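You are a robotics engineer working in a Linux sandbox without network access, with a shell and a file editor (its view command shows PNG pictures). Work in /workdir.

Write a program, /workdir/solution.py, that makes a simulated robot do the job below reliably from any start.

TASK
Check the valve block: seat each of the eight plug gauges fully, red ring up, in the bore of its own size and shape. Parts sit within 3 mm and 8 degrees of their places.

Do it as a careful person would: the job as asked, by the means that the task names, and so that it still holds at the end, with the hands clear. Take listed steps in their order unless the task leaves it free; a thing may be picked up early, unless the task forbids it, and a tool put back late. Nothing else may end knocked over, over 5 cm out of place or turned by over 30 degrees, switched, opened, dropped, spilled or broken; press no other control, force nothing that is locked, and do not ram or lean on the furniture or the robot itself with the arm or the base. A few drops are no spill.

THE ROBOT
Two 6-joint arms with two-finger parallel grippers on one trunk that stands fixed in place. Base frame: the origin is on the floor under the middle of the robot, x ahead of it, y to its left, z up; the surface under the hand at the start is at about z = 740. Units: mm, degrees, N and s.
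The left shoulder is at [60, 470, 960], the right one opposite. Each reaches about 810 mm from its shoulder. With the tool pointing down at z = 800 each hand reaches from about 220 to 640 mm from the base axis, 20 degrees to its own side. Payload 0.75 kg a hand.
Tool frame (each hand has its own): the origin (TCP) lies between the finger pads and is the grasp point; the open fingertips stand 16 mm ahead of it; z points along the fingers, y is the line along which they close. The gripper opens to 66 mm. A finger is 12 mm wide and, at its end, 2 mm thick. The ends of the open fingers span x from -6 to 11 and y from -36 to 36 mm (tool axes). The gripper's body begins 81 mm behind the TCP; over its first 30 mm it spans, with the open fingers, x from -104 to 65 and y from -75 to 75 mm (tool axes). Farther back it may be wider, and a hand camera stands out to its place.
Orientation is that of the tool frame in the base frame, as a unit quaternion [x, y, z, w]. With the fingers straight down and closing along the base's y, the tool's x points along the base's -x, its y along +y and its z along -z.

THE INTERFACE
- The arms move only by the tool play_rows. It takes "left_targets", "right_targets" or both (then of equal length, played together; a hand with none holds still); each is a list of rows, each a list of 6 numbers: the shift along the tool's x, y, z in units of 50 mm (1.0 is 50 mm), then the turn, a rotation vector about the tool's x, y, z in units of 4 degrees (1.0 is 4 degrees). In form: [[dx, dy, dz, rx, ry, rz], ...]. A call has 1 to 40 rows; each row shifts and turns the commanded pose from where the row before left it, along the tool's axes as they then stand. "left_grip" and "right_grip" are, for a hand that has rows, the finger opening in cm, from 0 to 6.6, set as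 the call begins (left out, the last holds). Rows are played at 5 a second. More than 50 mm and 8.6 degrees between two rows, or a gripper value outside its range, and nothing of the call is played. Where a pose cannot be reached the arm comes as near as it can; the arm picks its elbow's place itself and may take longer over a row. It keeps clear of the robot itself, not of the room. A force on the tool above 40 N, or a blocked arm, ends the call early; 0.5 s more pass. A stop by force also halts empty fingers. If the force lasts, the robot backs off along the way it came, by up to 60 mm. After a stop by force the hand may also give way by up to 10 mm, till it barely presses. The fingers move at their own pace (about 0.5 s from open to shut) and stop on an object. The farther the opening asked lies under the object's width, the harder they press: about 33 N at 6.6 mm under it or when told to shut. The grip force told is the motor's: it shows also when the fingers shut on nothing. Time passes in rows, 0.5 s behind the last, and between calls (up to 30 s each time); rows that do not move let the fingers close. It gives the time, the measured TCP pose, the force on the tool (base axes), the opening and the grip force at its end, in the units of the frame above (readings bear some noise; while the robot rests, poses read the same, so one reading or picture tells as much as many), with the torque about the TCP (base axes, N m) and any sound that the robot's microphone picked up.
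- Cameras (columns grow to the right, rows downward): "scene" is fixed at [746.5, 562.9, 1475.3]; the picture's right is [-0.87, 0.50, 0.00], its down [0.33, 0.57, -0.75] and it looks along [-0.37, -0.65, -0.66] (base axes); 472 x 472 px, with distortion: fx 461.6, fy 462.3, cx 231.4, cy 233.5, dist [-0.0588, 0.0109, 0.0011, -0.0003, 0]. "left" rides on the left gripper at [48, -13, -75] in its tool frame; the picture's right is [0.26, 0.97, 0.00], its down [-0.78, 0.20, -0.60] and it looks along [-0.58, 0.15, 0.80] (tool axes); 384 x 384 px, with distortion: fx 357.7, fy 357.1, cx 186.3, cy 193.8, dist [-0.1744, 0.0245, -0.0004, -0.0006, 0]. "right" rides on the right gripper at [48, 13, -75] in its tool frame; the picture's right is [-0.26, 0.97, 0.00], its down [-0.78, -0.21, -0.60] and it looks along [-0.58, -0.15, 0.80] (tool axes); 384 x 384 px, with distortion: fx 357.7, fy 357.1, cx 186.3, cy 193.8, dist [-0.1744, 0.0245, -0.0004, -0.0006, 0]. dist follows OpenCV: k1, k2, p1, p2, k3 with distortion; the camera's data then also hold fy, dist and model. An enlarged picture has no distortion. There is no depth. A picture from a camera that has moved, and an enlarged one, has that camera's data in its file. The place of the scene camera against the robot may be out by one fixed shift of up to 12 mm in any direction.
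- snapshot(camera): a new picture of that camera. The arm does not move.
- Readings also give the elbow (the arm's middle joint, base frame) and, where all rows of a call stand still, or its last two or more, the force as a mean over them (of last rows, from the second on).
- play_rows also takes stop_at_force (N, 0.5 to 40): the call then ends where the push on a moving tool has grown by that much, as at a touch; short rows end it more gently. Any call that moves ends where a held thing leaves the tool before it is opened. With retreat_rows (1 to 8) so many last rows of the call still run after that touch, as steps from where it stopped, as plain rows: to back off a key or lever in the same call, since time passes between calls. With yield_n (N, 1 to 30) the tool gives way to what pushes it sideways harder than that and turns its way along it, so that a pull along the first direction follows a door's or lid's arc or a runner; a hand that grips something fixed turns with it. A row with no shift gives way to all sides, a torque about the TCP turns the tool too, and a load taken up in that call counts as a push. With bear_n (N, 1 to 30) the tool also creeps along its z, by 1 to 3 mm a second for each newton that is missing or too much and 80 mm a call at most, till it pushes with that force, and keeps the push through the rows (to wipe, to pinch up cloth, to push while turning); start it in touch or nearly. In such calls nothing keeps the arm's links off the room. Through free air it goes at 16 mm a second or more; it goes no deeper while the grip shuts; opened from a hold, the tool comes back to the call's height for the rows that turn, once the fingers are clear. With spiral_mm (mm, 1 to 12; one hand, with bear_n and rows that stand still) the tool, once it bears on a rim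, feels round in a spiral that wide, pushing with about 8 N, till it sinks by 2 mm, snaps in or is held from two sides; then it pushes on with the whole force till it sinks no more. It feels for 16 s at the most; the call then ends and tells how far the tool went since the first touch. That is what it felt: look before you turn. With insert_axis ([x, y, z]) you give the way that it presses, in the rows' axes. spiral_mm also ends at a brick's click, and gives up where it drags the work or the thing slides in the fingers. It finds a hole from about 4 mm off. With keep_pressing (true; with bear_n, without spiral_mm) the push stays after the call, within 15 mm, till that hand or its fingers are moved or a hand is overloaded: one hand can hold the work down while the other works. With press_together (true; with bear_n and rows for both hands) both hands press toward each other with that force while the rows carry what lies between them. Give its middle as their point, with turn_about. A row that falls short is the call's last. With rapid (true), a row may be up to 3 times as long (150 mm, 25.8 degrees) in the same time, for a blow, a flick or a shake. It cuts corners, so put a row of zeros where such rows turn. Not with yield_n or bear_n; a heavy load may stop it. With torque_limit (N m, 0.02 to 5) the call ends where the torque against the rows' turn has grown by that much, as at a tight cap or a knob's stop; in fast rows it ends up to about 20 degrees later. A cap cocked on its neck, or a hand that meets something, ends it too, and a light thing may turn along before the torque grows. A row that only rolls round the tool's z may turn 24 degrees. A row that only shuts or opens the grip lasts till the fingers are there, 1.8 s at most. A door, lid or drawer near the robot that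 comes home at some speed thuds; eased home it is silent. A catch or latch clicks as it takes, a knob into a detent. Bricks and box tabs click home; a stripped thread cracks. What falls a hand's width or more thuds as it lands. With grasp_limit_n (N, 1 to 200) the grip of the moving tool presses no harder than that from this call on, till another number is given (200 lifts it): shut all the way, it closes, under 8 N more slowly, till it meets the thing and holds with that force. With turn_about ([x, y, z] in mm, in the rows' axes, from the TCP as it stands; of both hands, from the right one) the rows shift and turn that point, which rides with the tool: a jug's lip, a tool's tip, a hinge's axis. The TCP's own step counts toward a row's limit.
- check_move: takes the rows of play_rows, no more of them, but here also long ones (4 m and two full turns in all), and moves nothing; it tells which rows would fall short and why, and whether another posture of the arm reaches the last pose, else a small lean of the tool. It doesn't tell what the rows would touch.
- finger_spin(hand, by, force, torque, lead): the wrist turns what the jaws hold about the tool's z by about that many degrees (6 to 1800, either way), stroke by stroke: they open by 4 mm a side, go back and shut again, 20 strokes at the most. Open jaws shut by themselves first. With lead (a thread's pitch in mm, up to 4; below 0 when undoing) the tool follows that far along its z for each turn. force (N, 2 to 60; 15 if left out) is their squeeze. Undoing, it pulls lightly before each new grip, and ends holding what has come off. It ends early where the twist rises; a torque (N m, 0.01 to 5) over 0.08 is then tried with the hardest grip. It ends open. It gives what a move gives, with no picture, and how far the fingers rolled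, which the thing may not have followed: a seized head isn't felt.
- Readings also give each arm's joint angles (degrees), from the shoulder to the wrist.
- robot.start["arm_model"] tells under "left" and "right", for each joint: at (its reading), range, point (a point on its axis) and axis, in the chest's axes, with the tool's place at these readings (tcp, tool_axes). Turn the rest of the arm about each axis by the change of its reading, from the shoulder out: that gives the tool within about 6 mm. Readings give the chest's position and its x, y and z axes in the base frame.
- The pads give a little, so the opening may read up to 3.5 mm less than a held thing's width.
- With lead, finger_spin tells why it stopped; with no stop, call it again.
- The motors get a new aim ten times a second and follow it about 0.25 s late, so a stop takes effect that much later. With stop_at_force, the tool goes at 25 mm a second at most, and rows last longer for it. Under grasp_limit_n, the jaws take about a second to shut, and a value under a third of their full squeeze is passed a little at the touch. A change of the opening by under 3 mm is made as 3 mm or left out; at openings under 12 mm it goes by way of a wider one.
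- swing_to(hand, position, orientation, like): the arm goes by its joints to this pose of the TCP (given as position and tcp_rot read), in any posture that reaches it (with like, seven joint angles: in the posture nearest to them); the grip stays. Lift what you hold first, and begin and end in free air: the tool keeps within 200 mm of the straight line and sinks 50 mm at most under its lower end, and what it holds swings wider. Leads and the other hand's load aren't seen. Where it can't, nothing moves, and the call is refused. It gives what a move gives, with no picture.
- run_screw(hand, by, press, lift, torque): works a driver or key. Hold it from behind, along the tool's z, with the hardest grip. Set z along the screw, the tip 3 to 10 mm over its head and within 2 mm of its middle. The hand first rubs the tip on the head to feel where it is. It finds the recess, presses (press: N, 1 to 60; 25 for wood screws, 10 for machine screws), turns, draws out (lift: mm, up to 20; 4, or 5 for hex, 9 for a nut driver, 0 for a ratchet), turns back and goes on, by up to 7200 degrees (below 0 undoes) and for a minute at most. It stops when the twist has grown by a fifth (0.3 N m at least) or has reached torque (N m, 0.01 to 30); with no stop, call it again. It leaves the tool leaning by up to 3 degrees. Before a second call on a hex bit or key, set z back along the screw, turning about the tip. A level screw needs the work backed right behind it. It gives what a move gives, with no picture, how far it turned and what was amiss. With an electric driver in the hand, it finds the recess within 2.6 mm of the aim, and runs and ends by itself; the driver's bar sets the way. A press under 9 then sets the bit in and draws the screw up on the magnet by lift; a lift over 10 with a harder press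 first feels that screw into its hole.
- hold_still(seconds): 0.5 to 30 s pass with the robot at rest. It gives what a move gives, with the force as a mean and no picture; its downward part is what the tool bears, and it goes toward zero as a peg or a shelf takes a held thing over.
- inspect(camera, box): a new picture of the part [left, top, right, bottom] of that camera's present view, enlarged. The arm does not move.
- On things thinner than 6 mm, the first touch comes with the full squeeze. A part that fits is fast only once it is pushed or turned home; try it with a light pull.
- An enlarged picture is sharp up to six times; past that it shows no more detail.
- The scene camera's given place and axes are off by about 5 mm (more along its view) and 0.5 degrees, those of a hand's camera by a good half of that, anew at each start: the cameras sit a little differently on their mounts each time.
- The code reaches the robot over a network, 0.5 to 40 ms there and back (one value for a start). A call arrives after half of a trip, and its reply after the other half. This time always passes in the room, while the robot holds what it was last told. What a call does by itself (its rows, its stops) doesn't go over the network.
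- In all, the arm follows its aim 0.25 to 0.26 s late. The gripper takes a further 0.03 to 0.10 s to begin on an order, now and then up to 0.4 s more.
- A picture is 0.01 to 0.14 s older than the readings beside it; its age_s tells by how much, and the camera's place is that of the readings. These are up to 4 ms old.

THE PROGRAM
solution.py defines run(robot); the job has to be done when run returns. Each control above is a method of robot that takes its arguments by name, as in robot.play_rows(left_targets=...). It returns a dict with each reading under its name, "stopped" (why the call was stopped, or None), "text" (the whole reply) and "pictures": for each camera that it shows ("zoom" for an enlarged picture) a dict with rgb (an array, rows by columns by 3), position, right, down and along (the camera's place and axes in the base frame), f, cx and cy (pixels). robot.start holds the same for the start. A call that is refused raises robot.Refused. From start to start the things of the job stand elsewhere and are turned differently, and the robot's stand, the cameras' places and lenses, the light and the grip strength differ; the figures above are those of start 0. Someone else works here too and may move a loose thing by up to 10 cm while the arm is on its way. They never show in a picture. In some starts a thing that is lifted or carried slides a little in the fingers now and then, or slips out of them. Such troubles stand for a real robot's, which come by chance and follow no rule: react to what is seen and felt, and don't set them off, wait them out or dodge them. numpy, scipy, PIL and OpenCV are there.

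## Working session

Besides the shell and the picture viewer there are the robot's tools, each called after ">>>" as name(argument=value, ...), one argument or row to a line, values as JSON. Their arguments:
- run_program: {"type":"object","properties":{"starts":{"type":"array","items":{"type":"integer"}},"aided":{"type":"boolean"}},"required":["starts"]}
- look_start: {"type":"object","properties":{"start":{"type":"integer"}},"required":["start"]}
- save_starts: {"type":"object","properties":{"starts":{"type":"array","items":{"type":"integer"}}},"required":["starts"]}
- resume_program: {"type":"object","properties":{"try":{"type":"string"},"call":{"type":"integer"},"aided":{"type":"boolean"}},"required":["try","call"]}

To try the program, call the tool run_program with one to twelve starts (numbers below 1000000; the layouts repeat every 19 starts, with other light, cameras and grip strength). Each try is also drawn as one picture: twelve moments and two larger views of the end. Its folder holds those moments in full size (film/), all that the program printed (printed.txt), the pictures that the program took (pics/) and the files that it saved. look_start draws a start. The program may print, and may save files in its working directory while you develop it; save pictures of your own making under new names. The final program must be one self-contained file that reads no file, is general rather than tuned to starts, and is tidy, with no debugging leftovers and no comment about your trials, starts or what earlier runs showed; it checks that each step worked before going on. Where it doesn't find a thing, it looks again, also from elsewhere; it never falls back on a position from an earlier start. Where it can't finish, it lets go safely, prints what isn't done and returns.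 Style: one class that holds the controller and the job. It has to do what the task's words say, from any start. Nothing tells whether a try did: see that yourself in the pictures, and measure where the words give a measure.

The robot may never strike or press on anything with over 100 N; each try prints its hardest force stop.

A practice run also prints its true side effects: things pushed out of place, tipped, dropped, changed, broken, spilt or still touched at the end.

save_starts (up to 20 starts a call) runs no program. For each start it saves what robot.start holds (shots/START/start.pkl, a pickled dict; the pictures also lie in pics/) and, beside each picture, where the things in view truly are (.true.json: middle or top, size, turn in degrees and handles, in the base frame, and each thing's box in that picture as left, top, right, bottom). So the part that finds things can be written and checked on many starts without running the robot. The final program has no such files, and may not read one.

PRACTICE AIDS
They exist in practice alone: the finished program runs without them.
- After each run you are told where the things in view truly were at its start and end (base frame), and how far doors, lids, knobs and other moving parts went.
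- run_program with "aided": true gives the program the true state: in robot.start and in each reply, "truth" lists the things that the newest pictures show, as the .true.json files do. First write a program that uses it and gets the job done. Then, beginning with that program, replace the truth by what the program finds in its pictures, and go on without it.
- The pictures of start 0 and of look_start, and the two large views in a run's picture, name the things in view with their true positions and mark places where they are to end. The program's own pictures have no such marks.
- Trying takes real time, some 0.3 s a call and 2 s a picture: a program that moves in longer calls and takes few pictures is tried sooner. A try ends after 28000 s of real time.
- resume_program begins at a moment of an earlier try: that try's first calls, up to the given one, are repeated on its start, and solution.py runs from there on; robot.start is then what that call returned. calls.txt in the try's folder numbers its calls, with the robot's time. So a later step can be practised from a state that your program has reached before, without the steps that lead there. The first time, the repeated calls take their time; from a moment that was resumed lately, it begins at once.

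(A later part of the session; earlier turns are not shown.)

```bash
cd /workdir; cat src/d_arm.py src/d_plan.py src/e_ctl.py
```

```text
# ---------------------------------------------------------------- arms

JOINTS = [0, 1, 3, 4, 5, 6]
# Within this angle of its straight posture, the wrist cannot follow a straight line.
STRAIGHT = 8.0
# The upper front edge of the beam that carries the arms, ahead of and above the shoulders.
BEAM = (118.0, -122.0)


def forward(arm, q):
    """The tool's pose at these joint angles."""
    forearm = rz(q[0]) @ ry(q[1] + q[2])
    R = forearm @ rz(q[3]) @ ry(q[4]) @ rz(q[5])
    return frame(R, arm.shoulder + arm.links @ [(rz(q[0]) @ ry(q[1] + arm.crook))[:, 2], forearm[:, 2], R[:, 2]])


def inverse(arm, poses, roll=0.0):
    """Joint angles for tool poses, with the forearm's roll nearest to roll, and the wrist's distance from the shoulder."""
    upper, lower, hand = arm.links
    wrist = poses[..., :3, 3] - hand * poses[..., :3, 2] - arm.shoulder
    stretch = np.linalg.norm(wrist, axis=-1)
    turn, fall = np.arctan2(wrist[..., 1], wrist[..., 0]), np.arccos(wrist[..., 2] / stretch)
    lift, drop = (np.arccos(np.clip((a * a + stretch ** 2 - b * b) / (2 * a * stretch), -1, 1))
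                  for a, b in ((upper, lower), (lower, upper)))
    forearm = Rotation.from_euler("ZY", np.stack([turn, fall + drop], -1).reshape(-1, 2)).as_matrix()
    M = (forearm.transpose(0, 2, 1) @ poses[..., :3, :3].reshape(-1, 3, 3)).reshape(poses.shape[:-2] + (3, 3))
    q = np.degrees(np.stack([turn, fall - lift, lift + drop, np.arctan2(M[..., 1, 2], M[..., 0, 2]),
                             np.arccos(np.clip(M[..., 2, 2], -1, 1)), np.arctan2(M[..., 2, 1], -M[..., 2, 0])], -1))
    q += [0, -arm.crook, arm.crook, 0, 0, 0]
    flipped = wrap(q * [1, 1, 1, 1, -1, 1] + [0, 0, 0, 180, 0, 180])
    return np.where(np.abs(wrap(q[..., 3:4] - roll)) > 90, flipped, q), stretch


def droop(arm, q):
    """How far the arm's weight pulls each joint past its command."""
    upper, lower = np.sin(np.radians([q[1] + arm.crook, q[1] + q[2]]))
    hand = forward(arm, q)[:3, 2] @ rz(q[0])[:, 0]
    return np.array([0, 0.88 * upper + 0.65 * lower + 0.12 * hand, 0.55 * lower + 0.13 * hand, 0, 0.3 * hand, 0])


def stiction(arm, q):
    """How far each motor's aim has to lead before the joint gives up its friction."""
    return np.array([0.23, 0.13 + 0.52 * abs(droop(arm, q)[1]), 0.43, 0.11, 0.13, 0.26])


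def new_arm(name, start):
    """An arm's geometry from the robot's own model, with what is yet to be learnt about its errors."""
    model = start["arm_model"][name]
    chest = frame(np.array(start["chest axes"]).T, start["chest position"])
    joints = np.array([model["point"][1], model["point"][3], model["point"][5], model["tcp"]])
    side = 1 if name == "right" else -1
    upper = (joints[1] - joints[0]) @ rz(side * model["at"][0])
    return Record(name=name, side=side, signs=np.array([side, 1, 1, side, 1, side]), shoulder=apply(chest, joints[0]),
                  links=np.linalg.norm(np.diff(joints, axis=0), axis=1),
                  crook=heading(upper[::-2]) - model["at"][1], limits=np.array(model["range"])[JOINTS].T,
                  errors=np.zeros(9), doubt=np.diag([1.5, 1.5, 1.5, 2, 2, 2.5, 10, 10, 4]) ** 2.0,
                  trim=np.zeros(6), q=None, aim=None, gap=None, looked_from=None, eye=None, held=None, grip=None,
                  located=False, parked=False, failed=[])


def true_pose(arm, q, errors):
    """The tool's pose in the map, given the errors of the six joints' readings and of the arm's stand."""
    return shift(*errors[6:]) @ forward(arm, q + errors[:6])


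def joints_for(arm, pose, roll=0.0):
    """The readings at which the tool truly has this pose."""
    return inverse(arm, shift(*-arm.errors[6:]) @ pose, roll)[0] - arm.errors[:6]


def steadied(q, roll):
    """With the wrist nearly straight, the angles that keep this roll of the forearm and point the tool almost alike."""
    turn = wrap(q[3] - roll) * np.clip(2 - abs(q[4]) / STRAIGHT, 0, 1)
    return np.r_[q[:3], q[3] - turn, q[4] * np.cos(np.radians(turn)), q[5] + turn]


def lens_pose(picture):
    left, _, right = np.linalg.svd(np.array([picture["right"], picture["down"], picture["along"]]).T)
    return frame(left @ right, picture["position"])


# ---------------------------------------------------------------- grasps

TURNS = np.array([frame(rz(turn)) for turn in range(0, 360, 5)])
OPEN_GAP, LYING_GAP, RELEASE_GAP, DRAG_GAP = 44.0, 36.0, 31.0, 13.0
CLEAR, DRAG_WAY = TABLE + LENGTH + 22, 50.0
# What it costs, beside the awkwardness of the poses, to stand a gauge on the table or to lay it down on the way.
DETOUR, RELAY = 8.0, 30.0


def spun(hands):
    """Tool poses in a gauge's frame, each turned round its axis in steps of five degrees."""
    return TURNS @ np.array(hands)[:, None]


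def grasps(leans, height, distance):
    """All tool poses in a gauge's frame that aim at its axis at this height, from this distance."""
    return spun([frame(pointing(0, lean), height * UP) @ shift(-TIP_X, 0, -distance) for lean in leans])


STANDING_GRASPS = np.vstack([grasps([0, 5, 10, 15, 20, 25, 30, 37, 45, 52], 61, 9), grasps([56, 60, 65, 72], 64, 10.5)])
LYING_GRASPS = np.vstack([grasps([-60, -52, -45, 37, 45, 52, 58, 65, 72], 58, 11),
                          grasps([-135, -120, -105, -90, -75, 90, 105, 120, 135], 48, 11)])
# For dragging a lying gauge, the fingertips pinch one of its ends or are pressed astride its handle.
PINCHES = np.vstack([grasps(np.outer([-1, 1], [37, 45, 52, 60, 72]).flat, 75, 13),
                     grasps(np.outer([-1, 1], [108, 120, 128, 135, 143]).flat, 7, 13)])
CRADLES = grasps(np.outer([-1, 1], [60, 75, 90, 105, 120]).flat, 48, 22)


def hand_points(gap):
    """Points on the fingers, open or shut on a handle, and on the gripper's body, camera and wrist, in the tool's frame."""
    fingers = [[TIP_X + x * (5 + (0.2 if x > 0 else 0.33) * back), side * y, 16 - back]
               for back in (0, 8, 16, 24, 32, 45, 60, 78) for x in (-1, 0, 1) for side in (-1, 1)
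               for y in np.linspace(gap / 2 + 1.9 + min(0.45 * back, 15 + 0.15 * back), min(gap / 2, RADIUS), 3)[:3 if x else 1]]
    body = [[x, y, -81] for x in np.linspace(-104, 65, 9) for y in np.linspace(-75, 75, 8)]
    body += [[x, y, -111] for x in (-104, 65) for y in np.linspace(-75, 75, 8)]
    lens = [[x, y, z] for x, z in ((39, -64), (71, -64), (71, -96)) for y in (-29, -10, 10, 29)]
    wrist = [[*corner, z] for corner in polygon(10, 42) for z in range(-130, -240, -21)]
    return np.array(fingers), np.array(body + lens + wrist)


def excess(value, limit, scale):
    return (np.maximum(value - limit, 0) / scale) ** 2


def strain(arm, tools):
    """How awkward tool poses are for the arm, infinite beyond its reach, and the joint angles."""
    q, stretch = inverse(arm, shift(*-arm.errors[6:]) @ tools)
    q -= arm.errors[:6]
    slack = (np.minimum(q - arm.limits[0], arm.limits[1] - q) / [8, 2.5, 8, 8, 8, 8]).min(-1)
    cost = excess(stretch, 540, 25) + excess(-slack, -3, 1.2) + excess(-slack, 0, 0.1) + (q[..., 3] / 45) ** 2
    return np.where((stretch < 598) & (slack > -0.4), cost, np.inf), q


def room(points, posts):
    """The least distance from each set of points to upright posts (x, y, top, radius)."""
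    least = np.full(len(points), np.inf)
    for x, y, top, radius in posts:
        beside = np.hypot(points[..., 0] - x, points[..., 1] - y) - radius
        least = np.minimum(least, np.maximum(beside, points[..., 2] - top + RADIUS - radius).min(-1))
    return least


def effort(arm, tools, gap, posts, table, watched=None):
    """The cost of lowering the tool to these poses among the posts, with a clear sight of the watched point.

    A pose like one at which the arm has failed costs more.
    """
    flat = tools.reshape(-1, 4, 4)
    (low, high), q = strain(arm, np.stack([flat, shift(0, 0, 105) @ flat]))
    cost = np.maximum(low, high) + excess(np.abs(q[0, :, 3] - q[1, :, 3]), 15, 10)
    cost += excess(-np.abs(q[0, :, 4]), -2 * STRAIGHT, 3)
    for failed in arm.failed:
        cost += 6 * np.exp(-np.square((flat - failed)[:, :3] / [0.7, 0.7, 0.7, 25]).sum((1, 2)))
    able = np.isfinite(cost)
    fingers, body, lens = (points @ flat[able, :3, :3].transpose(0, 2, 1) + flat[able, None, :3, 3]
                           for points in (*hand_points(gap), arm.eye[None, :3, 3]))
    space = np.minimum(room(fingers, posts), room(body, posts) - 4)
    floor = body[..., 2].min(1) - TABLE
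    cost[able] += excess(-space, -10, 4) + excess(-floor, -40, 10) + excess(np.abs(flat[able, 2, 1]), 0.08, 0.11)
    if able.any():
        cost[able] += excess((TABLE + 22 * (space_at(table, body) < 3) - body[..., 2]).max(1), -15, 5)
    beam = (np.concatenate([fingers, body], 1) - arm.errors[6:] - arm.shoulder)[..., ::2] - BEAM
    beam = np.linalg.norm(np.maximum(beam, 0), axis=2).min(1)
    cost[able] += np.where((space > 0) & (floor > 10) & (beam > 5), excess(-beam, -25, 6), np.inf)
    if watched is not None:
        sight = watched + (lens + 25 * UP - watched) * np.linspace(0.15, 0.6, 6)[:, None]
        cost[able] += np.clip(1 - room(sight, posts) / 10, 0, 1.5) * 1.5
    return cost.reshape(tools.shape[:-2])


def best_turn(cost, period, extra=np.zeros(72)):
    """For each grasp, the least cost among the turns of the gauge that a period allows, and that turn's pose."""
    steps = np.arange(0, 72, period // 5 or 1)
    costs = np.array([np.roll(cost, -step, -1) + extra[step] for step in steps])
    return costs.min(0), TURNS[steps[costs.argmin(0)]]


def leaning(hands):
    """The angle between the fingers and the gauge's axis, below zero where the camera is on the upper side."""
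    return np.degrees(np.arctan2(-hands[..., 2, 0], -hands[..., 2, 2]))


def upright(pose):
    return pose[2, 2] > np.cos(np.radians(8))


def opening(pose):
    """How wide to open the fingers for a gauge at this pose."""
    return OPEN_GAP if upright(pose) else LYING_GAP


# ---------------------------------------------------------------- the job

class GaugeJob:
    """Keeps a map of the block and the gauges, and of each arm's errors against it, and seats gauge after gauge.

    A step that did not work raises RuntimeError; the table is then surveyed anew and the job goes on from there.
    """

    def __init__(self, robot):
        self.robot, self.reading = robot, robot.start
        self.arms = [new_arm(name, robot.start) for name in ("left", "right")]
        self.scene = lens_pose(robot.start["pictures"]["scene"])
        self.block, self.table, self.setbacks = None, None, 0
        self.gauges, self.feet, self.spots, self.clutter = [], [], [], []
        self.take_reading(robot.start)
        for arm in self.arms:
            arm.aim = arm.q
            arm.eye = inv(forward(arm, arm.q)) @ lens_pose(robot.start["pictures"][arm.name])

    # ------------------------------------------------------------ moving

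    def take_reading(self, reply):
        """Keep each arm's joint angles, sharpened by the finer reading of its position."""
        self.reading = reply
        for arm in self.arms:
            q = np.array(reply[arm.name + "_joint angles"])[JOINTS] * arm.signs
            place = forward(arm, q)[:3, 3]
            levers = np.array([forward(arm, q + 0.01 * step)[:3, 3] - place for step in np.eye(6)]).T / 0.01
            miss = np.array(reply[arm.name + "_position"]) - place
            arm.q = q + levers.T @ np.linalg.solve(levers @ levers.T + np.eye(3), miss)
            arm.gap = reply[arm.name + "_finger_gap"]

    def take_move(self, arm, reply):
        """Take the readings after a move, and make sure that it ran through and that a held gauge is still there."""
        self.take_reading(reply)
        if reply["stopped"]:
            arm.aim = None
            raise RuntimeError(f"the {arm.name} arm was stopped: {reply['stopped']}")
        if arm.held and arm.gap < 4:
            self.let_go(arm, OPEN_GAP)
            raise RuntimeError("the gauge has left the fingers")

    def tool(self, arm):
        return true_pose(arm, arm.q, arm.errors)

    def play(self, arm, path, gap=None, free=True):
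        """Lead the arm through joint readings, each motor's aim ahead by its joint's stiction.

        Where a joint has run freely, its reading at the end shows where its aim stands.
        """
        def astray():
            miss = log(inv(forward(arm, path[-1])) @ forward(arm, arm.q))
            return free and (np.linalg.norm(miss[:3]) > 11 or np.linalg.norm(miss[3:]) > 4)

        if arm.aim is None:
            self.swing(arm, arm.q)
        begin, lead, aims = arm.q, arm.aim - arm.q, [arm.aim]
        for last, q in zip([begin, *path], path):
            limit = stiction(arm, q)
            lead = np.clip(np.clip(lead, -limit, limit) + 5 * (q - last), -limit, limit)
            aims.append(q + lead)
        if gap is None and min(abs(aim[4]) for aim in aims) < STRAIGHT:
            self.swing(arm, *aims[:0:-3][::-1])
        else:
            self.send_rows(arm, aims, gap)
            if astray():
                self.swing(arm, aims[-1])
        if astray():
            raise RuntimeError(f"the {arm.name} arm doesn't get where it should")
        arm.aim = aims[-1] + (arm.q - path[-1]) * (free & (np.abs(arm.q - begin) > 0.4))

    def send_rows(self, arm, aims, gap):
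        """Take the motors' aims from the first of these to the last without a halt."""
        commands, rows = [forward(arm, aim - droop(arm, aim)) for aim in aims], []
        for a, b in zip(commands, commands[1:]):
            way = log(inv(a) @ b)
            count = int(max(np.linalg.norm(way[:3]) / 45, np.linalg.norm(way[3:]) / 8)) + 1
            poses = [exp(way * part / count) for part in range(count + 1)]
            rows += [(log(inv(c) @ d) / [50, 50, 50, 4, 4, 4]).tolist() for c, d in zip(poses, poses[1:])]
        rows.append([0.0] * 6)
        grip = {} if gap is None else {arm.name + "_grip": gap / 10}
        for first in range(0, len(rows), 40):
            self.take_move(arm, self.robot.play_rows(**{arm.name + "_targets": rows[first:first + 40]}, **grip))

    def glide(self, arm, pose, step=20, free=True):
        """Go to a pose in a straight line."""
        start, path = self.tool(arm), [arm.q]
        way = log(inv(start) @ pose)
        steps = int(max(np.linalg.norm(way[:3]) / step, np.linalg.norm(way[3:]) / 4)) + 1
        roll = joints_for(arm, pose, arm.q[3])[3] if pose[2, 3] < start[2, 3] else arm.q[3]
        for part in np.arange(1, steps + 1) / steps:
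            path.append(steadied(joints_for(arm, start @ exp(way * part), path[-1][3]), roll))
        self.play(arm, path[1:], free=free)

    def swing(self, arm, *aims):
        """Set the motors' aims one after the other, more exactly than rows do, and let the arm settle."""
        for aim in aims:
            offset = arm.trim - droop(arm, aim)
            q, like = np.clip(aim + offset, *arm.limits + [[0.1], [-0.1]]), np.zeros(7)
            command, like[JOINTS], arm.aim = forward(arm, q), q * arm.signs, q - offset
            self.take_move(arm, self.robot.swing_to(hand=arm.name, position=command[:3, 3].tolist(), like=like.tolist(),
                                                    orientation=Rotation.from_matrix(command[:3, :3]).as_quat().tolist()))
        self.take_move(arm, self.robot.hold_still(seconds=0.5))

    def stroke(self, arm, pose):
        """Lift a little and come down on a pose with every joint's friction taken up from one side, which repeats closely.

        What the joints still miss goes into the trim for the next stroke.
        """
        top, goal = (joints_for(arm, shift(0, 0, height) @ pose, arm.q[3]) for height in (11, 0))
        way = np.where(goal - top > -0.03, 1, -1)
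        lead = way * stiction(arm, goal)
        self.swing(arm, top - lead - 0.4 * way, top + lead, goal + lead)
        miss = np.clip(arm.q - goal, -0.8, 0.8)
        arm.aim, arm.trim = arm.aim + 0.4 * miss, arm.trim - 0.4 * miss

    def push(self, arm, depth):
        """Go on straight down from the end of a stroke."""
        self.swing(arm, arm.aim + joints_for(arm, shift(0, 0, -depth) @ self.tool(arm), arm.q[3]) - arm.q)

    def set_gap(self, arm, gap):
        self.play(arm, [arm.q] * 5, gap, free=False)

    def lacking(self, arm, poses):
        """How much higher the tool has to be for the hand and its load to pass over everything."""
        points = np.vstack([*hand_points(arm.gap), *([apply(arm.grip, box(8, 8, 0, LENGTH))] if arm.held else [])])
        return CLEAR - (poses[..., 2, :3] @ points.T).min(-1) - poses[..., 2, 3]

    def above(self, arm, pose):
        return shift(0, 0, max(0, self.lacking(arm, pose))) @ pose

    def rise(self, arm):
        if self.lacking(arm, self.tool(arm)) > 8:
            self.glide(arm, self.above(arm, self.tool(arm)), 12)

    def travel(self, arm, pose, gap=None):
        """Go by the joints, over everything on the table, to above a pose."""
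        self.rise(arm)
        if gap and abs(gap - arm.gap) > 3:
            self.set_gap(arm, gap)
        roll, pose = joints_for(arm, pose)[3], self.above(arm, pose)
        goal, way = steadied(joints_for(arm, pose, roll), roll), np.linalg.norm(pose[:3, 3] - self.tool(arm)[:3, 3])
        path = np.linspace(arm.q, goal, int(max(way / 28, np.abs(goal - arm.q).max() / 5)) + 2)[1:]
        for q in path[:-1]:
            passing = true_pose(arm, q, arm.errors)
            q[1] -= np.degrees(max(0, self.lacking(arm, passing)) / np.linalg.norm(passing[:2, 3] - arm.shoulder[:2]))
        arm.parked = False
        self.play(arm, path)

    def park(self, arm):
        """Take the hand to its own side, clear of the other arm and of the scene camera's view."""
        if not arm.parked:
            azimuth = -22 * arm.side
            self.travel(arm, frame(pointing(azimuth, 0), arm.shoulder + rz(azimuth) @ [260, 0, 50]))
            arm.parked = True

    # ------------------------------------------------------------ looking

    def picture(self, arm, points=None):
        """An undistorted picture from a hand, or with no arm of the scene: whole, or enlarged round points before the camera."""
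        camera = arm.name if arm else "scene"
        lens = self.robot.start["pictures"][camera]
        size = len(lens["rgb"])
        corner, side = np.zeros(2), size
        if points is not None:
            flat = points[:, :2] / np.maximum(points[:, 2:], 10)
            square = np.minimum((flat ** 2).sum(1, keepdims=True), 1.0)
            flat = flat * (1 + lens["dist"][0] * square + lens["dist"][1] * square ** 2)
            pixels = np.clip(flat * lens["f"] + [lens["cx"], lens["cy"]], 0, size)
            side = int(np.clip(np.ptp(pixels, axis=0).max(), size / 6, size))
            corner = np.clip((pixels.min(0) + pixels.max(0) - side) / 2, 0, size - side)
        left, top = (int(value) for value in corner)
        return prepare(self.robot.inspect(camera=camera, box=[left, top, left + side, top + side])["pictures"]["zoom"])

    def camera(self, arm):
        return self.tool(arm) @ arm.eye if arm else self.scene

    def bodies(self, arm, without=None):
        """The known things that can hide others from a camera, posed before it."""
        world = inv(self.camera(arm))
        poses = [(gauge, gauge.pose) for gauge in self.gauges if gauge.pose is not None]
        poses += [(holder.held, self.tool(holder) @ holder.grip) for holder in self.arms if holder.held]
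        found = [(body, world @ pose) for gauge, pose in poses if gauge is not without for body in GAUGE[gauge.kind]]
        return found + ([(body, inv(arm.eye)) for body in finger_solids(arm.gap)] if arm else [])

    def learn(self, arm, thing, result):
        """Share what a fit shows between the arm's errors, which drift as it moves, and the thing's own pose."""
        moved = np.linalg.norm(arm.q - arm.looked_from) if arm.looked_from is not None else 0
        doubt = np.diag(np.r_[[0.02 + 0.004 * moved] * 6, [0.15 + 0.01 * moved] * 3, thing.doubt]) ** 2
        doubt[:9, :9] += arm.doubt
        back = inv(thing.pose) @ self.tool(arm)
        levers = [log(back @ inv(true_pose(arm, arm.q, arm.errors + 0.01 * step)) @ thing.pose) / 0.01 for step in np.eye(9)]
        change = np.c_[np.transpose(levers), np.eye(6)]
        noise = 2 * np.linalg.inv(result.information + 1e-4 * np.eye(6)) + np.diag([0.05, 0.05, 0.1, 0.2, 0.2, 0.1]) ** 2
        gain = doubt @ change.T @ np.linalg.inv(change @ doubt @ change.T + noise)
        errors, pose, step = arm.errors, thing.pose, np.zeros(15)
        for _ in range(3):
            step = gain @ (log(inv(thing.pose) @ self.camera(arm) @ result.pose) + change @ step)
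            arm.errors, thing.pose = errors + step[:9], pose @ exp(step[9:])
        arm.doubt, arm.looked_from = (doubt - gain @ change @ doubt)[:9, :9], arm.q

    def viewpoint(self, arm, points, weights, near, without=None):
        """A pose clear above everything, close to the given one, from which the hand's camera sees most of the points."""
        azimuth, radial = heading(near[:3, 1]) - 90, heading(near[:3, 3] - arm.shoulder)
        levelled = [frame(axes, near[:3, 3]) for axes in (near[:3, :3], pointing(azimuth, 25), pointing(azimuth, 5),
                                                          pointing(radial, 25), pointing(radial, 5))]
        poses = np.array([shift(*(rz(heading(pose[:3, 1]) - 90) @ [-back, side, self.lacking(arm, pose) + up])) @ pose
                          for pose in levelled for back in range(-50, 226, 25) for side in range(-60, 61, 30) for up in (0, 50)])
        cost = strain(arm, poses)[0] / 20 + np.linalg.norm(poses[:, :3, 3] - near[:3, 3], axis=1) / 1000
        cost += np.arccos(np.clip(((poses[:, :3, :3] * near[:3, :3]).sum((1, 2)) - 1) / 2, -1, 1)) / 2
        cameras = poses @ arm.eye
        rays = points - cameras[:, None, :3, 3]
        seen = rays @ cameras[:, :3, :3]
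        shown = (np.abs(seen[..., :2]) < 0.5 * seen[..., 2:]).all(2)
        riding = [(body, inv(arm.eye)) for body in finger_solids(arm.gap if arm.held else OPEN_GAP)]
        riding += [(body, inv(arm.eye) @ arm.grip) for body in GAUGE[arm.held.kind]] if arm.held else []
        shown[shown] = np.isinf(first_hit(riding, seen[shown] / seen[shown][:, 2:])[0])
        sight = points[:, None] + rays[:, :, None] / rays[:, :, None, 2:] * np.linspace(8, 64, 8)[:, None]
        shown[shown] = room(sight[shown], self.posts(without)[3:]) > 0
        return poses[(shown @ weights / weights.sum() - cost).argmax()]
```

```bash
cd /workdir; cat src/f_survey.py src/g_plan.py
```

```text
    def measure_grip(self, arm, views=None):
        """Find how the gauge sits in the fingers."""
        pose, others = inv(arm.eye) @ arm.grip, self.bodies(arm, arm.held)
        views = views or [self.picture(arm, apply(pose, box(16, 16, 0, LENGTH)))]
        shape, turn = GAUGE[arm.held.kind], twist(arm.held.kind, 6)
        result = fit(views, shape, pose, others, [3, 3, 3, 3, 3, turn], (2.5, 1.5, 0.9, 0.6, 0.5))
        if result.share < 0.62:
            views = [self.picture(arm), *views]
            pivot = shift(TIP_X, 0, 9)
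            for tilt in (0, -12, 12, -25, 25):
                start = match_colours(views[0], inv(arm.eye) @ pivot @ frame(ry(tilt)) @ inv(pivot) @ arm.grip, others, 15)
                start = fit(views, GAUGE[None], start, others, [8, 8, 8, 10, 10, 0.01], (4, 3, 2, 1.2)).pose
                result = max(result, fit(views, shape, start, others, [3, 3, 3, 3, 3, turn], (2, 1, 0.6, 0.5)), key=lambda r: r.share)
        if result.coloured < 0.35:
            raise RuntimeError("the gauge doesn't show between the fingers")
        arm.grip = arm.eye @ result.pose

    def filled(self):
        return [gauge.kind for gauge in self.gauges if gauge.seated]

    def place_block(self, pose, doubt):
        """Note a new pose of the block, and carry the seated gauges along."""
        for gauge in self.gauges:
            if gauge.seated:
                gauge.pose = pose @ inv(self.block.pose) @ gauge.pose
        self.block = Record(pose=pose, doubt=doubt)

    def look_at_block(self, arm, bore=None):
        """Set the arm's errors by the block, and measure the grip in the same pictures; a bore gets a closer look."""
        wide, pose = self.picture(arm), inv(self.camera(arm)) @ self.block.pose
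        seen = visible_edges(*solid_edges(BLOCK, pose), pose, self.bodies(arm), 2).seen
        views, flat = [wide], seen[:, :2] / seen[:, 2:]
        for corner in rectangle(-0.57, 0.57, -0.57, 0.57):
            if (np.abs(flat / corner - 0.5) < 0.5).all(1).sum() > 12:
                views.append(self.picture(arm, np.array([[*corner, 1], [0, 0, 1]]) * 100))
        if bore is not None:
            views.append(self.picture(arm, apply(pose @ bore, box(16, 16, 0, 15))))
        if arm.held:
            self.measure_grip(arm, views + [self.picture(arm, apply(inv(arm.eye) @ arm.grip, box(14, 14, 0, LENGTH)))])
        others = self.bodies(arm)
        reaches = (3, 2, 1.2, 0.7, 0.5, 0.4)
        result = fit(views, BLOCK, pose, others, [2, 2, 2, 0.6, 0.6, 0.6], reaches)
        if bore is None and (result.share < 0.65 or not arm.located):
            start = match_block(wide, pose, 40, (-6, -3, 0, 3, 6), (-14, 0, 14), self.filled())
            starts = [fit([wide], BLOCK, start, others, [20, 20, 20, 4, 4, 4], (5, 4, 3, 2)).pose]
            starts += [match_block(wide, pose, 12, [0], [0], self.filled())] + [pose @ shift(*step, 0) for step in polygon(6, 4)]
            result = max(result, *(fit(views, BLOCK, start, others, [3, 3, 3, 1, 1, 1], reaches) for start in starts),
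                         key=lambda result: result.share)
        if bore is not None and result.count < 40:
            return
        moved = np.linalg.norm((inv(pose) @ result.pose)[:2, 3])
        if result.share < 0.48 - 0.02 * len(self.filled()) or (arm.located and moved > 15):
            raise RuntimeError("the block isn't where it was")
        block = Record(pose=self.block.pose, doubt=self.block.doubt)
        self.learn(arm, block, result)
        self.place_block(block.pose, [0.2, 0.2, 0, 0, 0, 0.05])
        arm.located = True

    def view_block(self, arm, near, kind=None):
        """Go where the block shows well, most of all the bore of this kind, and look at it."""
        parts = [(part.points[part.points[:, 2] == 0][::4], 3.0 if name == kind else 1.0)
                 for part, name in zip(BLOCK, ["outline", *BORES]) if name not in self.filled()]
        points = apply(self.block.pose, np.vstack([points for points, _ in parts]))
        weights = np.concatenate([np.full(len(points), weight) for points, weight in parts])
        self.travel(arm, self.viewpoint(arm, points, weights, near))
        self.look_at_block(arm)

    def overlook(self, arm):
        """Take the open hand to where the whole block shows, from a somewhat different side after each setback."""
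        middle = self.block.pose[:3, 3]
        near = frame(pointing(heading(middle - arm.shoulder) + 25 * wrap(self.setbacks, 3), 5), middle)
        self.travel(arm, self.viewpoint(arm, apply(self.block.pose, box(60, 105, 0, 0)), np.ones(8), near), 66)

    def locate(self, arm):
        """Before an arm's first work, find its fingers before its camera, and the arm against the block."""
        if arm.located:
            return
        self.park(self.arms[arm.side < 0])
        self.overlook(arm)
        result = find_fingers(self.picture(arm), inv(arm.eye), arm.gap)
        if result.share > 0.3:
            arm.eye = inv(result.pose)
        self.look_at_block(arm)

    def rate_kinds(self, gauge, view, pose, others, weight):
        """Add what a view says about a standing gauge's kind and turn; gives the fit for each likely kind."""
        ends, fits = likely_ends(view, pose, others), {}
        likely = {*sorted(ends, key=lambda kind: -ends[kind][0])[:3], gauge.kind} - {None}
        for kind in likely:
            period, turn = BORES[kind][0], ends[kind][1]
            start = pose @ frame(rz(wrap(turn, period) if period else 0))
            fits[kind] = fit([view], GAUGE[kind], start, others, [3, 3, 3, 1, 1, twist(kind, 10)], (1.5, 1, 0.6, 0.5))
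        worst = min(result.share for result in fits.values())
        for index, kind in enumerate(BORES):
            gauge.votes[index] += weight * (ends[kind][0] + 2 * (fits[kind].share if kind in fits else worst))
            gauge.turns[kind] = heading((inv(pose) @ fits[kind].pose)[:3, 0]) if kind in fits else ends[kind][1]
        gauge.turns = {kind: heading(gauge.pose[:3, 0]) + turn for kind, turn in gauge.turns.items()}
        return fits

    def name_gauges(self):
        """Share out the kinds that are still wanted among the standing gauges, and turn each as its kind shows it."""
        standing = [gauge for gauge in self.gauges if not gauge.seated and gauge.pose is not None and gauge.turns]
        taken = [gauge.kind for gauge in self.gauges if gauge.seated or gauge.pose is None]
        wanted = [index for index, kind in enumerate(BORES) if kind not in taken]
        votes = np.array([gauge.votes[wanted] for gauge in standing]).reshape(len(standing), len(wanted))
        names = dict(zip(*linear_sum_assignment(votes, maximize=True)))
        for index, gauge in enumerate(standing):
            kind = list(BORES)[wanted[names[index]]] if index in names else None
            if kind and kind != gauge.kind:
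                gauge.pose = frame(rz(gauge.turns[kind]), gauge.pose[:3, 3])
            gauge.kind = kind

    def doubles(self, arm, pose, without=None):
        """Whether a gauge that a camera shows at this pose is another one that the map already has."""
        eye = self.camera(arm)[:3, 3]
        sight = unit(apply(pose, 48 * UP) - eye)
        return any(gauge.pose[:3, 2] @ pose[:3, 2] > 0.9 and np.linalg.norm(np.cross(sight, apply(gauge.pose, 48 * UP) - eye)) < 19
                   for gauge in self.gauges if gauge is not without and gauge.pose is not None)

    def look_at_gauge(self, arm, gauge, reach, naming=False):
        """Find a loose gauge with the hand's camera, within reach of where the map has it."""
        pose, others = inv(self.camera(arm)) @ gauge.pose, self.bodies(arm, gauge)
        seen = apply(pose, box(9, 9, 30, 71))
        if not naming and (np.abs(seen[:, :2]) < 0.55 * seen[:, 2:]).all(1).sum() < 4:
            return
        view = self.picture(arm, apply(pose, box(12 + reach, 12 + reach, 0, LENGTH)))
        turn = 1.5 if upright(gauge.pose) else 8
        start = match_colours(view, pose, others, reach)
        result = fit([view], GAUGE[None], start, others, [reach, reach, reach, turn, turn, 0.01], (3, 3, 2, 1, 0.6))
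        if result.coloured < 0.45 or (naming and self.doubles(arm, self.camera(arm) @ result.pose, gauge)):
            raise RuntimeError("a gauge isn't where it was")
        if naming and upright(gauge.pose):
            kind, fits = gauge.kind, self.rate_kinds(gauge, view, result.pose, others, 4)
            self.name_gauges()
            if gauge.kind == kind and kind:
                gauge.pose, result = frame(rz(gauge.turns[kind]), gauge.pose[:3, 3]), fits[kind]
            else:
                return
        elif gauge.kind:
            result = fit([view], GAUGE[gauge.kind], result.pose, others, [3, 3, 3, turn, turn, twist(gauge.kind, 5)], (1.5, 1, 0.6, 0.5))
        self.learn(arm, gauge, result)

    def sits(self, arm, gauge):
        """Whether a camera shows the gauge fully down in its bore."""
        pose = inv(self.camera(arm)) @ gauge.pose
        view = self.picture(arm, apply(pose, box(18, 18, BORE_DEPTH, LENGTH + 10)))
        spread = [0.7, 0.7, 5, 0.3, 0.3, twist(gauge.kind, 2)]
        result = fit([view], GAUGE[gauge.kind], pose, self.bodies(arm, gauge), spread, (3, 2, 1.2, 0.7))
        return result.coloured > 0.4 and (inv(pose) @ result.pose)[2, 3] < 3

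    # ------------------------------------------------------------ surveying

    def check_seated(self):
        """Drop from the map each seated gauge that neither the scene camera nor a closer look finds in its bore."""
        doubtful = [gauge for gauge in self.gauges if gauge.seated and not self.sits(None, gauge)]
        if doubtful and not self.holder():
            arm = min(self.arms, key=lambda arm: np.linalg.norm(arm.shoulder - self.block.pose[:3, 3]))
            self.overlook(arm)
            self.look_at_block(arm)
            for gauge in doubtful:
                gauge.seated = self.sits(arm, gauge)
            self.gauges = [gauge for gauge in self.gauges if gauge.seated]
            self.park(arm)

    def block_guesses(self, arm, wide):
        """Enlarged pictures and poses from which to fit the block: where the map has it, then wherever it seems to show."""
        camera, filled = self.camera(arm), self.filled()
        if self.block:
            pose = inv(camera) @ self.block.pose
            yield self.picture(arm, apply(pose, box(58, 104, -26, 0))), pose
        start = match_block(wide, inv(camera) @ shift(*WORK_MIDDLE, BLOCK_TOP), 300, range(0, 360, 4), [0], filled)
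        view = self.picture(arm, apply(start, box(66, 112, -26, 0)))
        pose = match_block(view, start, 9, [*range(-4, 5, 2), *range(176, 185, 2)], [0], filled)
        for step in [(0, 0), *polygon(6, 5), *polygon(10, 11)]:
            yield view, pose @ shift(*step, 0)

    def find_block(self, arm, wide):
        """Search a whole picture for the block, and measure it in an enlarged one; tells whether it is there."""
        camera = self.camera(arm)
        for view, pose in self.block_guesses(arm, wide):
            hiding = [(body, pose @ bore_pose(kind) @ shift(0, 0, -BORE_DEPTH)) for kind in self.filled() for body in GAUGE[kind]]
            hiding += [(body, inv(arm.eye)) for body in finger_solids(arm.gap)] if arm else []
            result = fit([view], BLOCK, pose, hiding, [10, 10, 10, 1, 1, 3], (4, 3, 2, 1.2, 0.8))
            if result.share > 0.36 and result.count > 120:
                break
        else:
            return False
        found = camera @ result.pose
        if not self.block and not arm:
            self.scene = shift(0, 0, BLOCK_TOP - found[2, 3]) @ self.scene
        found = frame(rz(heading(found[:3, 0])), [*found[:2, 3], BLOCK_TOP])
        change = log(inv(self.block.pose) @ found) if self.block else np.full(6, np.inf)
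        if np.linalg.norm(change[:3]) > 7 or abs(change[5]) > 3:
            self.place_block(found, [5, 5, 0, 0, 0, 2] if self.block else [0.2, 0.2, 0, 0, 0, 0.05])
        return True

    def find_gauges(self, arm, wide):
        """Take a closer look at each patch of green that no known gauge accounts for."""
        camera, tried = self.camera(arm), []
        while len(self.gauges) < len(BORES) and len(tried) < 12:
            patches = green_patches(wide, camera, stray_colours(wide, camera, self.bodies(arm), 8 if arm else 3))
            places = [place for place in patches if all(np.linalg.norm(place - other) > 15 for other in tried)]
            if not places:
                break
            view, others = self.picture(arm, apply(inv(camera), places[0] + box(40, 40, -25, 45))), self.bodies(arm)
            score, pose = guess_gauge(view, camera, stray_colours(view, camera, others, 1), (0, 25, 45, 70, 90))
            if score < 0.5 or not self.add_gauge(arm, pose):
                tried.append(places[0])
        if not arm:
            self.clutter = green_patches(wide, camera, stray_colours(wide, camera, self.bodies(arm), 9))

    def footing(self, eye, handle):
        """The foot of an upright gauge whose handle shows at this point: in a bore, on the block or on the table."""
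        def foot(height):
            return np.r_[(eye + (handle - eye) * (height + 50 - eye[2]) / (handle - eye)[2])[:2], height]

        def on_block(point):
            return (np.abs(apply(inv(self.block.pose), point)[:2]) < [46, 92]).all()

        feet = [foot(BLOCK_TOP - BORE_DEPTH)]
        if all(np.linalg.norm(self.seat_pose(kind)[:3, 3] - feet[0]) > 5 for kind in BORES):
            feet = [foot(height) for height in (TABLE, BLOCK_TOP) if on_block(foot(height)) == (height == BLOCK_TOP)]
        return min(feet or [foot(BLOCK_TOP - 9)], key=lambda point: abs(point[2] + 50 - handle[2]))

    def add_gauge(self, arm, pose):
        """Measure what looks like a gauge at about this pose, and enter it in the map if it is one."""
        camera, others = self.camera(arm), self.bodies(arm)
        view = self.picture(arm, apply(inv(camera) @ pose, box(25, 25, -8, LENGTH + 8)))
        turn = 2 if upright(pose) else 15
        result = fit([view], GAUGE[None], inv(camera) @ pose, others, [20, 20, 20, turn, turn, 0.01], (5, 4, 3, 2, 1, 0.7))
        pose = camera @ result.pose
        if result.coloured < 0.45 or self.doubles(arm, pose):
            return False
        gauge = Record(kind=None, pose=pose, doubt=[10, 10, 10, 8, 8, 0], seated=False, misses=0, votes=np.zeros(len(BORES)),
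                       turns={})
        if upright(pose):
            foot = self.footing(camera[:3, 3], apply(pose, 50 * UP))
            gauge.pose, gauge.doubt = frame(rz(heading(pose[:3, 0])), foot), [5, 5, 0 if foot[2] == TABLE else 8, 0, 0, 20]
            self.rate_kinds(gauge, view, result.pose, others, 1)
        self.gauges.append(gauge)
        return True

    def survey(self):
        """Map the block and the loose gauges with the scene camera, and with the hands' cameras where that misses any."""
        for arm in self.arms:
            self.park(arm)
        self.gauges = [gauge for gauge in self.gauges if gauge.seated or gauge.pose is None]
        wide = self.picture(None)
        found = self.find_block(None, wide)
        self.table = map_table(wide, self.scene, self.block.pose[:3, 3] if self.block else WORK_MIDDLE)
        if found:
            self.check_seated()
            self.find_gauges(None, wide)
        for arm, azimuth in ((arm, azimuth * arm.side) for arm in self.arms for azimuth in (60, 35, 10)):
            if (found and len(self.gauges) == len(BORES)) or self.holder():
                break
            if found:
                self.locate(arm)
            self.park(self.arms[arm.side < 0])
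            self.travel(arm, frame(pointing(azimuth, 0), arm.shoulder + rz(azimuth) @ [330, 0, 100]), 66)
            if found:
                self.find_gauges(arm, self.picture(arm))
            else:
                found = self.find_block(arm, self.picture(arm))
        if not found:
            raise RuntimeError("the block doesn't show")
        self.name_gauges()
        self.feet += [gauge.pose[:3, 3] for gauge in self.gauges if gauge.pose is not None and gauge.pose[2, 3] == TABLE]
        feet = np.vstack([*self.feet, apply(self.block.pose, box(46, 92, 0, 0))])
        self.spots = bare_spots(self.table, [WORK_MIDDLE[0] - 130, 0], feet) or self.spots

    def check_scene(self):
        """Make sure that no gauge shows anywhere else than the map has it."""
        wide = self.picture(None)
        for place in green_patches(wide, self.scene, stray_colours(wide, self.scene, self.bodies(None), 11)):
            if all(np.linalg.norm(place - other) > 20 for other in self.clutter):
                raise RuntimeError("something on the table has moved")

    # ------------------------------------------------------------ planning

    def seat_pose(self, kind):
        return self.block.pose @ bore_pose(kind) @ shift(0, 0, -BORE_DEPTH)

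    def posts(self, without):
        """The block and the other gauges as posts to keep clear of; a loose gauge gets a wider berth."""
        posts = [(*apply(self.block.pose, [0, y, RADIUS - 56]), 56) for y in (-52, 0, 52)]
        for gauge in self.gauges:
            if gauge is not without and gauge.pose is not None:
                for height in (70,) if upright(gauge.pose) else (12, 41, 70):
                    posts.append((*(apply(gauge.pose, height * UP) + 12 * UP), RADIUS + (0 if gauge.seated else 5)))
        return posts

    def pick_costs(self, arm, hands, pose, posts, gap=None):
        """For each grasp, the cost of putting the hand so to a gauge at this pose."""
        tools = pose @ hands
        slant = np.degrees(np.arccos(np.clip(-tools[..., 2, 2], -1, 1)))
        return effort(arm, tools, gap or opening(pose), posts, self.table) + excess(slant, 20, 20)

    def seat_costs(self, arm, gauge, hands, posts):
        """For each grasp, the cost of seating the gauge with it, and the gauge's turn in its bore."""
        seat, lean = self.seat_pose(gauge.kind), leaning(hands)
        cost = effort(arm, seat @ hands, RELEASE_GAP, posts, self.table, apply(seat, BORE_DEPTH * UP))
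        cost += excess(lean, 20, 6) + excess(-lean, 3, 6) + np.where(np.abs(lean) > 40, np.inf, 0)
        return best_turn(cost, BORES[gauge.kind][0])

    def stand_costs(self, arm, gauge, hands):
        """For each grasp, the cost of standing the gauge on a bare spot and seating it from there, and its pose there."""
        posts = self.posts(gauge)
        best, poses = np.full(hands.shape[:2], np.inf), np.zeros(hands.shape)
        seating = [self.seat_costs(other, gauge, STANDING_GRASPS, posts)[0] if gauge.kind else 0 for other in self.arms]
        for spot, tightness in self.spots:
            if room(spot[None, None], posts[3:])[0] < 30:
                continue
            picks = [self.pick_costs(other, STANDING_GRASPS, shift(*spot), posts) for other in self.arms]
            again = [min((np.roll(pick, -step, 1) + seat).min() for pick, seat in zip(picks, seating)) for step in range(72)]
            cost, turns = best_turn(effort(arm, shift(*spot) @ hands, OPEN_GAP, posts, self.table), 0, np.minimum(again, 40) + tightness)
            better = cost < best
            best[better], poses[better] = cost[better], shift(*spot) @ turns[better]
        return best + DETOUR, poses

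    def lay_pose(self, arm):
        """Where to lay the held gauge level on a bare spot, turned so that it can be stood up from there."""
        posts, hands, best = self.posts(arm.held), spun([inv(arm.grip)]), (np.inf, None)
        standing = [self.stand_costs(other, arm.held, LYING_GRASPS)[0] for other in self.arms]
        for spot, tightness in self.spots:
            for azimuth in range(0, 360, 45):
                pose = frame(rz(azimuth) @ ry(90), spot + RADIUS * UP) @ shift(0, 0, -LENGTH / 2)
                cost = effort(arm, pose @ hands, LYING_GAP, posts, self.table)[0] + 3 * tightness
                cost += excess(-room(apply(pose, box(0, 0, 0, LENGTH))[None], posts)[0], -30, 5)
                if cost.min() < best[0]:
                    again = min((self.pick_costs(other, LYING_GRASPS, pose, posts) + stand).min()
                                for other, stand in zip(self.arms, standing))
                    best = min(best, (cost.min() + min(again, 2 * RELAY), pose @ TURNS[cost.argmin()]), key=lambda pair: pair[0])
        return best[1]

    def rest_pose(self, arm):
        """A tool pose that brings the held gauge down on a bare spot: upright if the grip allows, else with the fingers down."""
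        down = frame(pointing(0, 0))
        down[2, 3] = -apply(down, np.vstack([apply(arm.grip, box(8, 8, 0, LENGTH)), hand_points(OPEN_GAP)[0]]))[:, 2].min()
        tools = np.array([shift(*spot) @ spun([inv(arm.grip), down]) for spot, _ in self.spots])
        cost = effort(arm, tools, OPEN_GAP, self.posts(arm.held), self.table) + [[0], [RELAY]]
        if not np.isfinite(cost).any():
            raise RuntimeError("no bare spot is within reach")
        return tools.reshape(-1, 4, 4)[cost.argmin()]

    def drag_step(self, arm, gauge, hand, gap):
        """The shift that takes a lying gauge over open table to where it is easiest to take; it varies after a setback."""
        ways, posts = level(polygon(16, 1), 0), self.posts(gauge)
        swept = apply(gauge.pose, np.outer([5, 41, 77], UP))[:, None, None] + ways * np.array([20, 35, 50, 65])[:, None, None]
        cost = -np.minimum(space_at(self.table, swept), 30).sum((0, 1)) / 6 - 3 * ways @ rz(140 * self.setbacks)[0]
        cost += 3 * np.clip(15 - room(swept.reshape(-1, len(ways), 3).swapaxes(0, 1), posts[3:]), 0, 30)
        cost += 15 * (gap == DRAG_GAP) * (ways @ gauge.pose[:3, 2]) ** 2
        for index, there in enumerate(shift(*DRAG_WAY * way) @ gauge.pose for way in ways):
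            again = min(self.pick_costs(other, LYING_GRASPS, there, posts).min() for other in self.arms)
            cost[index] += min(again, 50) + min(effort(arm, (there @ hand)[None], gap, posts[3:], self.table)[0], 80)
        return shift(*DRAG_WAY * ways[cost.argmin()])

    def drag_options(self, gauge):
        """For pinching and for straddling a lying gauge: the cost of each grasp with each arm, the grasps and the gap."""
        posts = self.posts(gauge)
        pinches = np.array([self.pick_costs(arm, PINCHES, gauge.pose, posts) for arm in self.arms])
        cradles = np.array([self.pick_costs(arm, CRADLES, gauge.pose, posts[3:], DRAG_GAP) for arm in self.arms])
        cradles += np.where(np.abs((gauge.pose @ CRADLES)[..., 2, 1]) < 0.35, 3, np.inf)
        return [(pinches, PINCHES, LYING_GAP), (cradles, CRADLES, DRAG_GAP)]

    def plan(self, gauge):
        """The cost of each grasp of a loose gauge with each arm, the grasps, and how urgent the gauge is.

        It is urgent if it or its bore will be much harder to get at once the other bores are filled.
        """
        hands, posts = STANDING_GRASPS if upright(gauge.pose) else LYING_GRASPS, self.posts(gauge)
        crowded = [(*apply(self.seat_pose(kind), LENGTH * UP), RADIUS) for kind in BORES if kind != gauge.kind]
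        picks, late = (np.array([self.pick_costs(arm, hands, gauge.pose, around) for arm in self.arms])
                       for around in (posts, posts[:3] + crowded))
        cost = picks + (np.inf if upright(gauge.pose) else RELAY)
        urgency = max(0, min(late.min(), 40) - min(picks.min(), 40)) + 2 * (not upright(gauge.pose))
        if gauge.kind:
            now, later = (np.array([self.seat_costs(arm, gauge, hands, around)[0] for arm in self.arms]) for around in (posts, crowded))
            cost = picks + now
            urgency += min((picks + later).min(), later.min() + DETOUR, 99) - min(cost.min(), now.min() + DETOUR, 99)
        if cost.min() > DETOUR + 2:
            cost = np.minimum(cost, picks + [self.stand_costs(arm, gauge, hands)[0] for arm in self.arms])
        return cost, hands, urgency

    def choose(self):
        """The next step with its arm, gauge, grasp and gap; a lying gauge that is hard to take where it is gets dragged."""
        choices = []
        for gauge in (gauge for gauge in self.gauges if not gauge.seated):
            (cost, hands, urgency), step, gap = self.plan(gauge), self.pick, opening(gauge.pose)
            tries = sum(np.linalg.norm(tool[:3, 3] - apply(gauge.pose, 41 * UP)) < 52 for arm in self.arms for tool in arm.failed)
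            if not upright(gauge.pose) and (tries % 2 or cost.min() > RELAY + 8):
                drag = min(self.drag_options(gauge), key=lambda option: option[0].min() + 10 * tries * (option[2] != DRAG_GAP))
                if drag[0].min() < (np.inf if tries % 2 else cost.min() - RELAY - 6):
                    (cost, hands, gap), step, urgency = drag, self.drag, urgency - 3
            if np.isfinite(cost.min()) and tries < 10:
                side, lean, turn = np.unravel_index(cost.argmin(), cost.shape)
                arm, hand = self.arms[side], hands[lean, turn]
                alone, hemmed = (effort(arm, (gauge.pose @ hand)[None], gap, posts, self.table)[0]
                                 for posts in ([], self.posts(gauge)[3:]))
                choices.append((0.05 * cost.min() + hemmed - alone - urgency + tries, step, arm, gauge, hand, gap))
        return min(choices, key=lambda choice: choice[0])[1:] if choices else None
```

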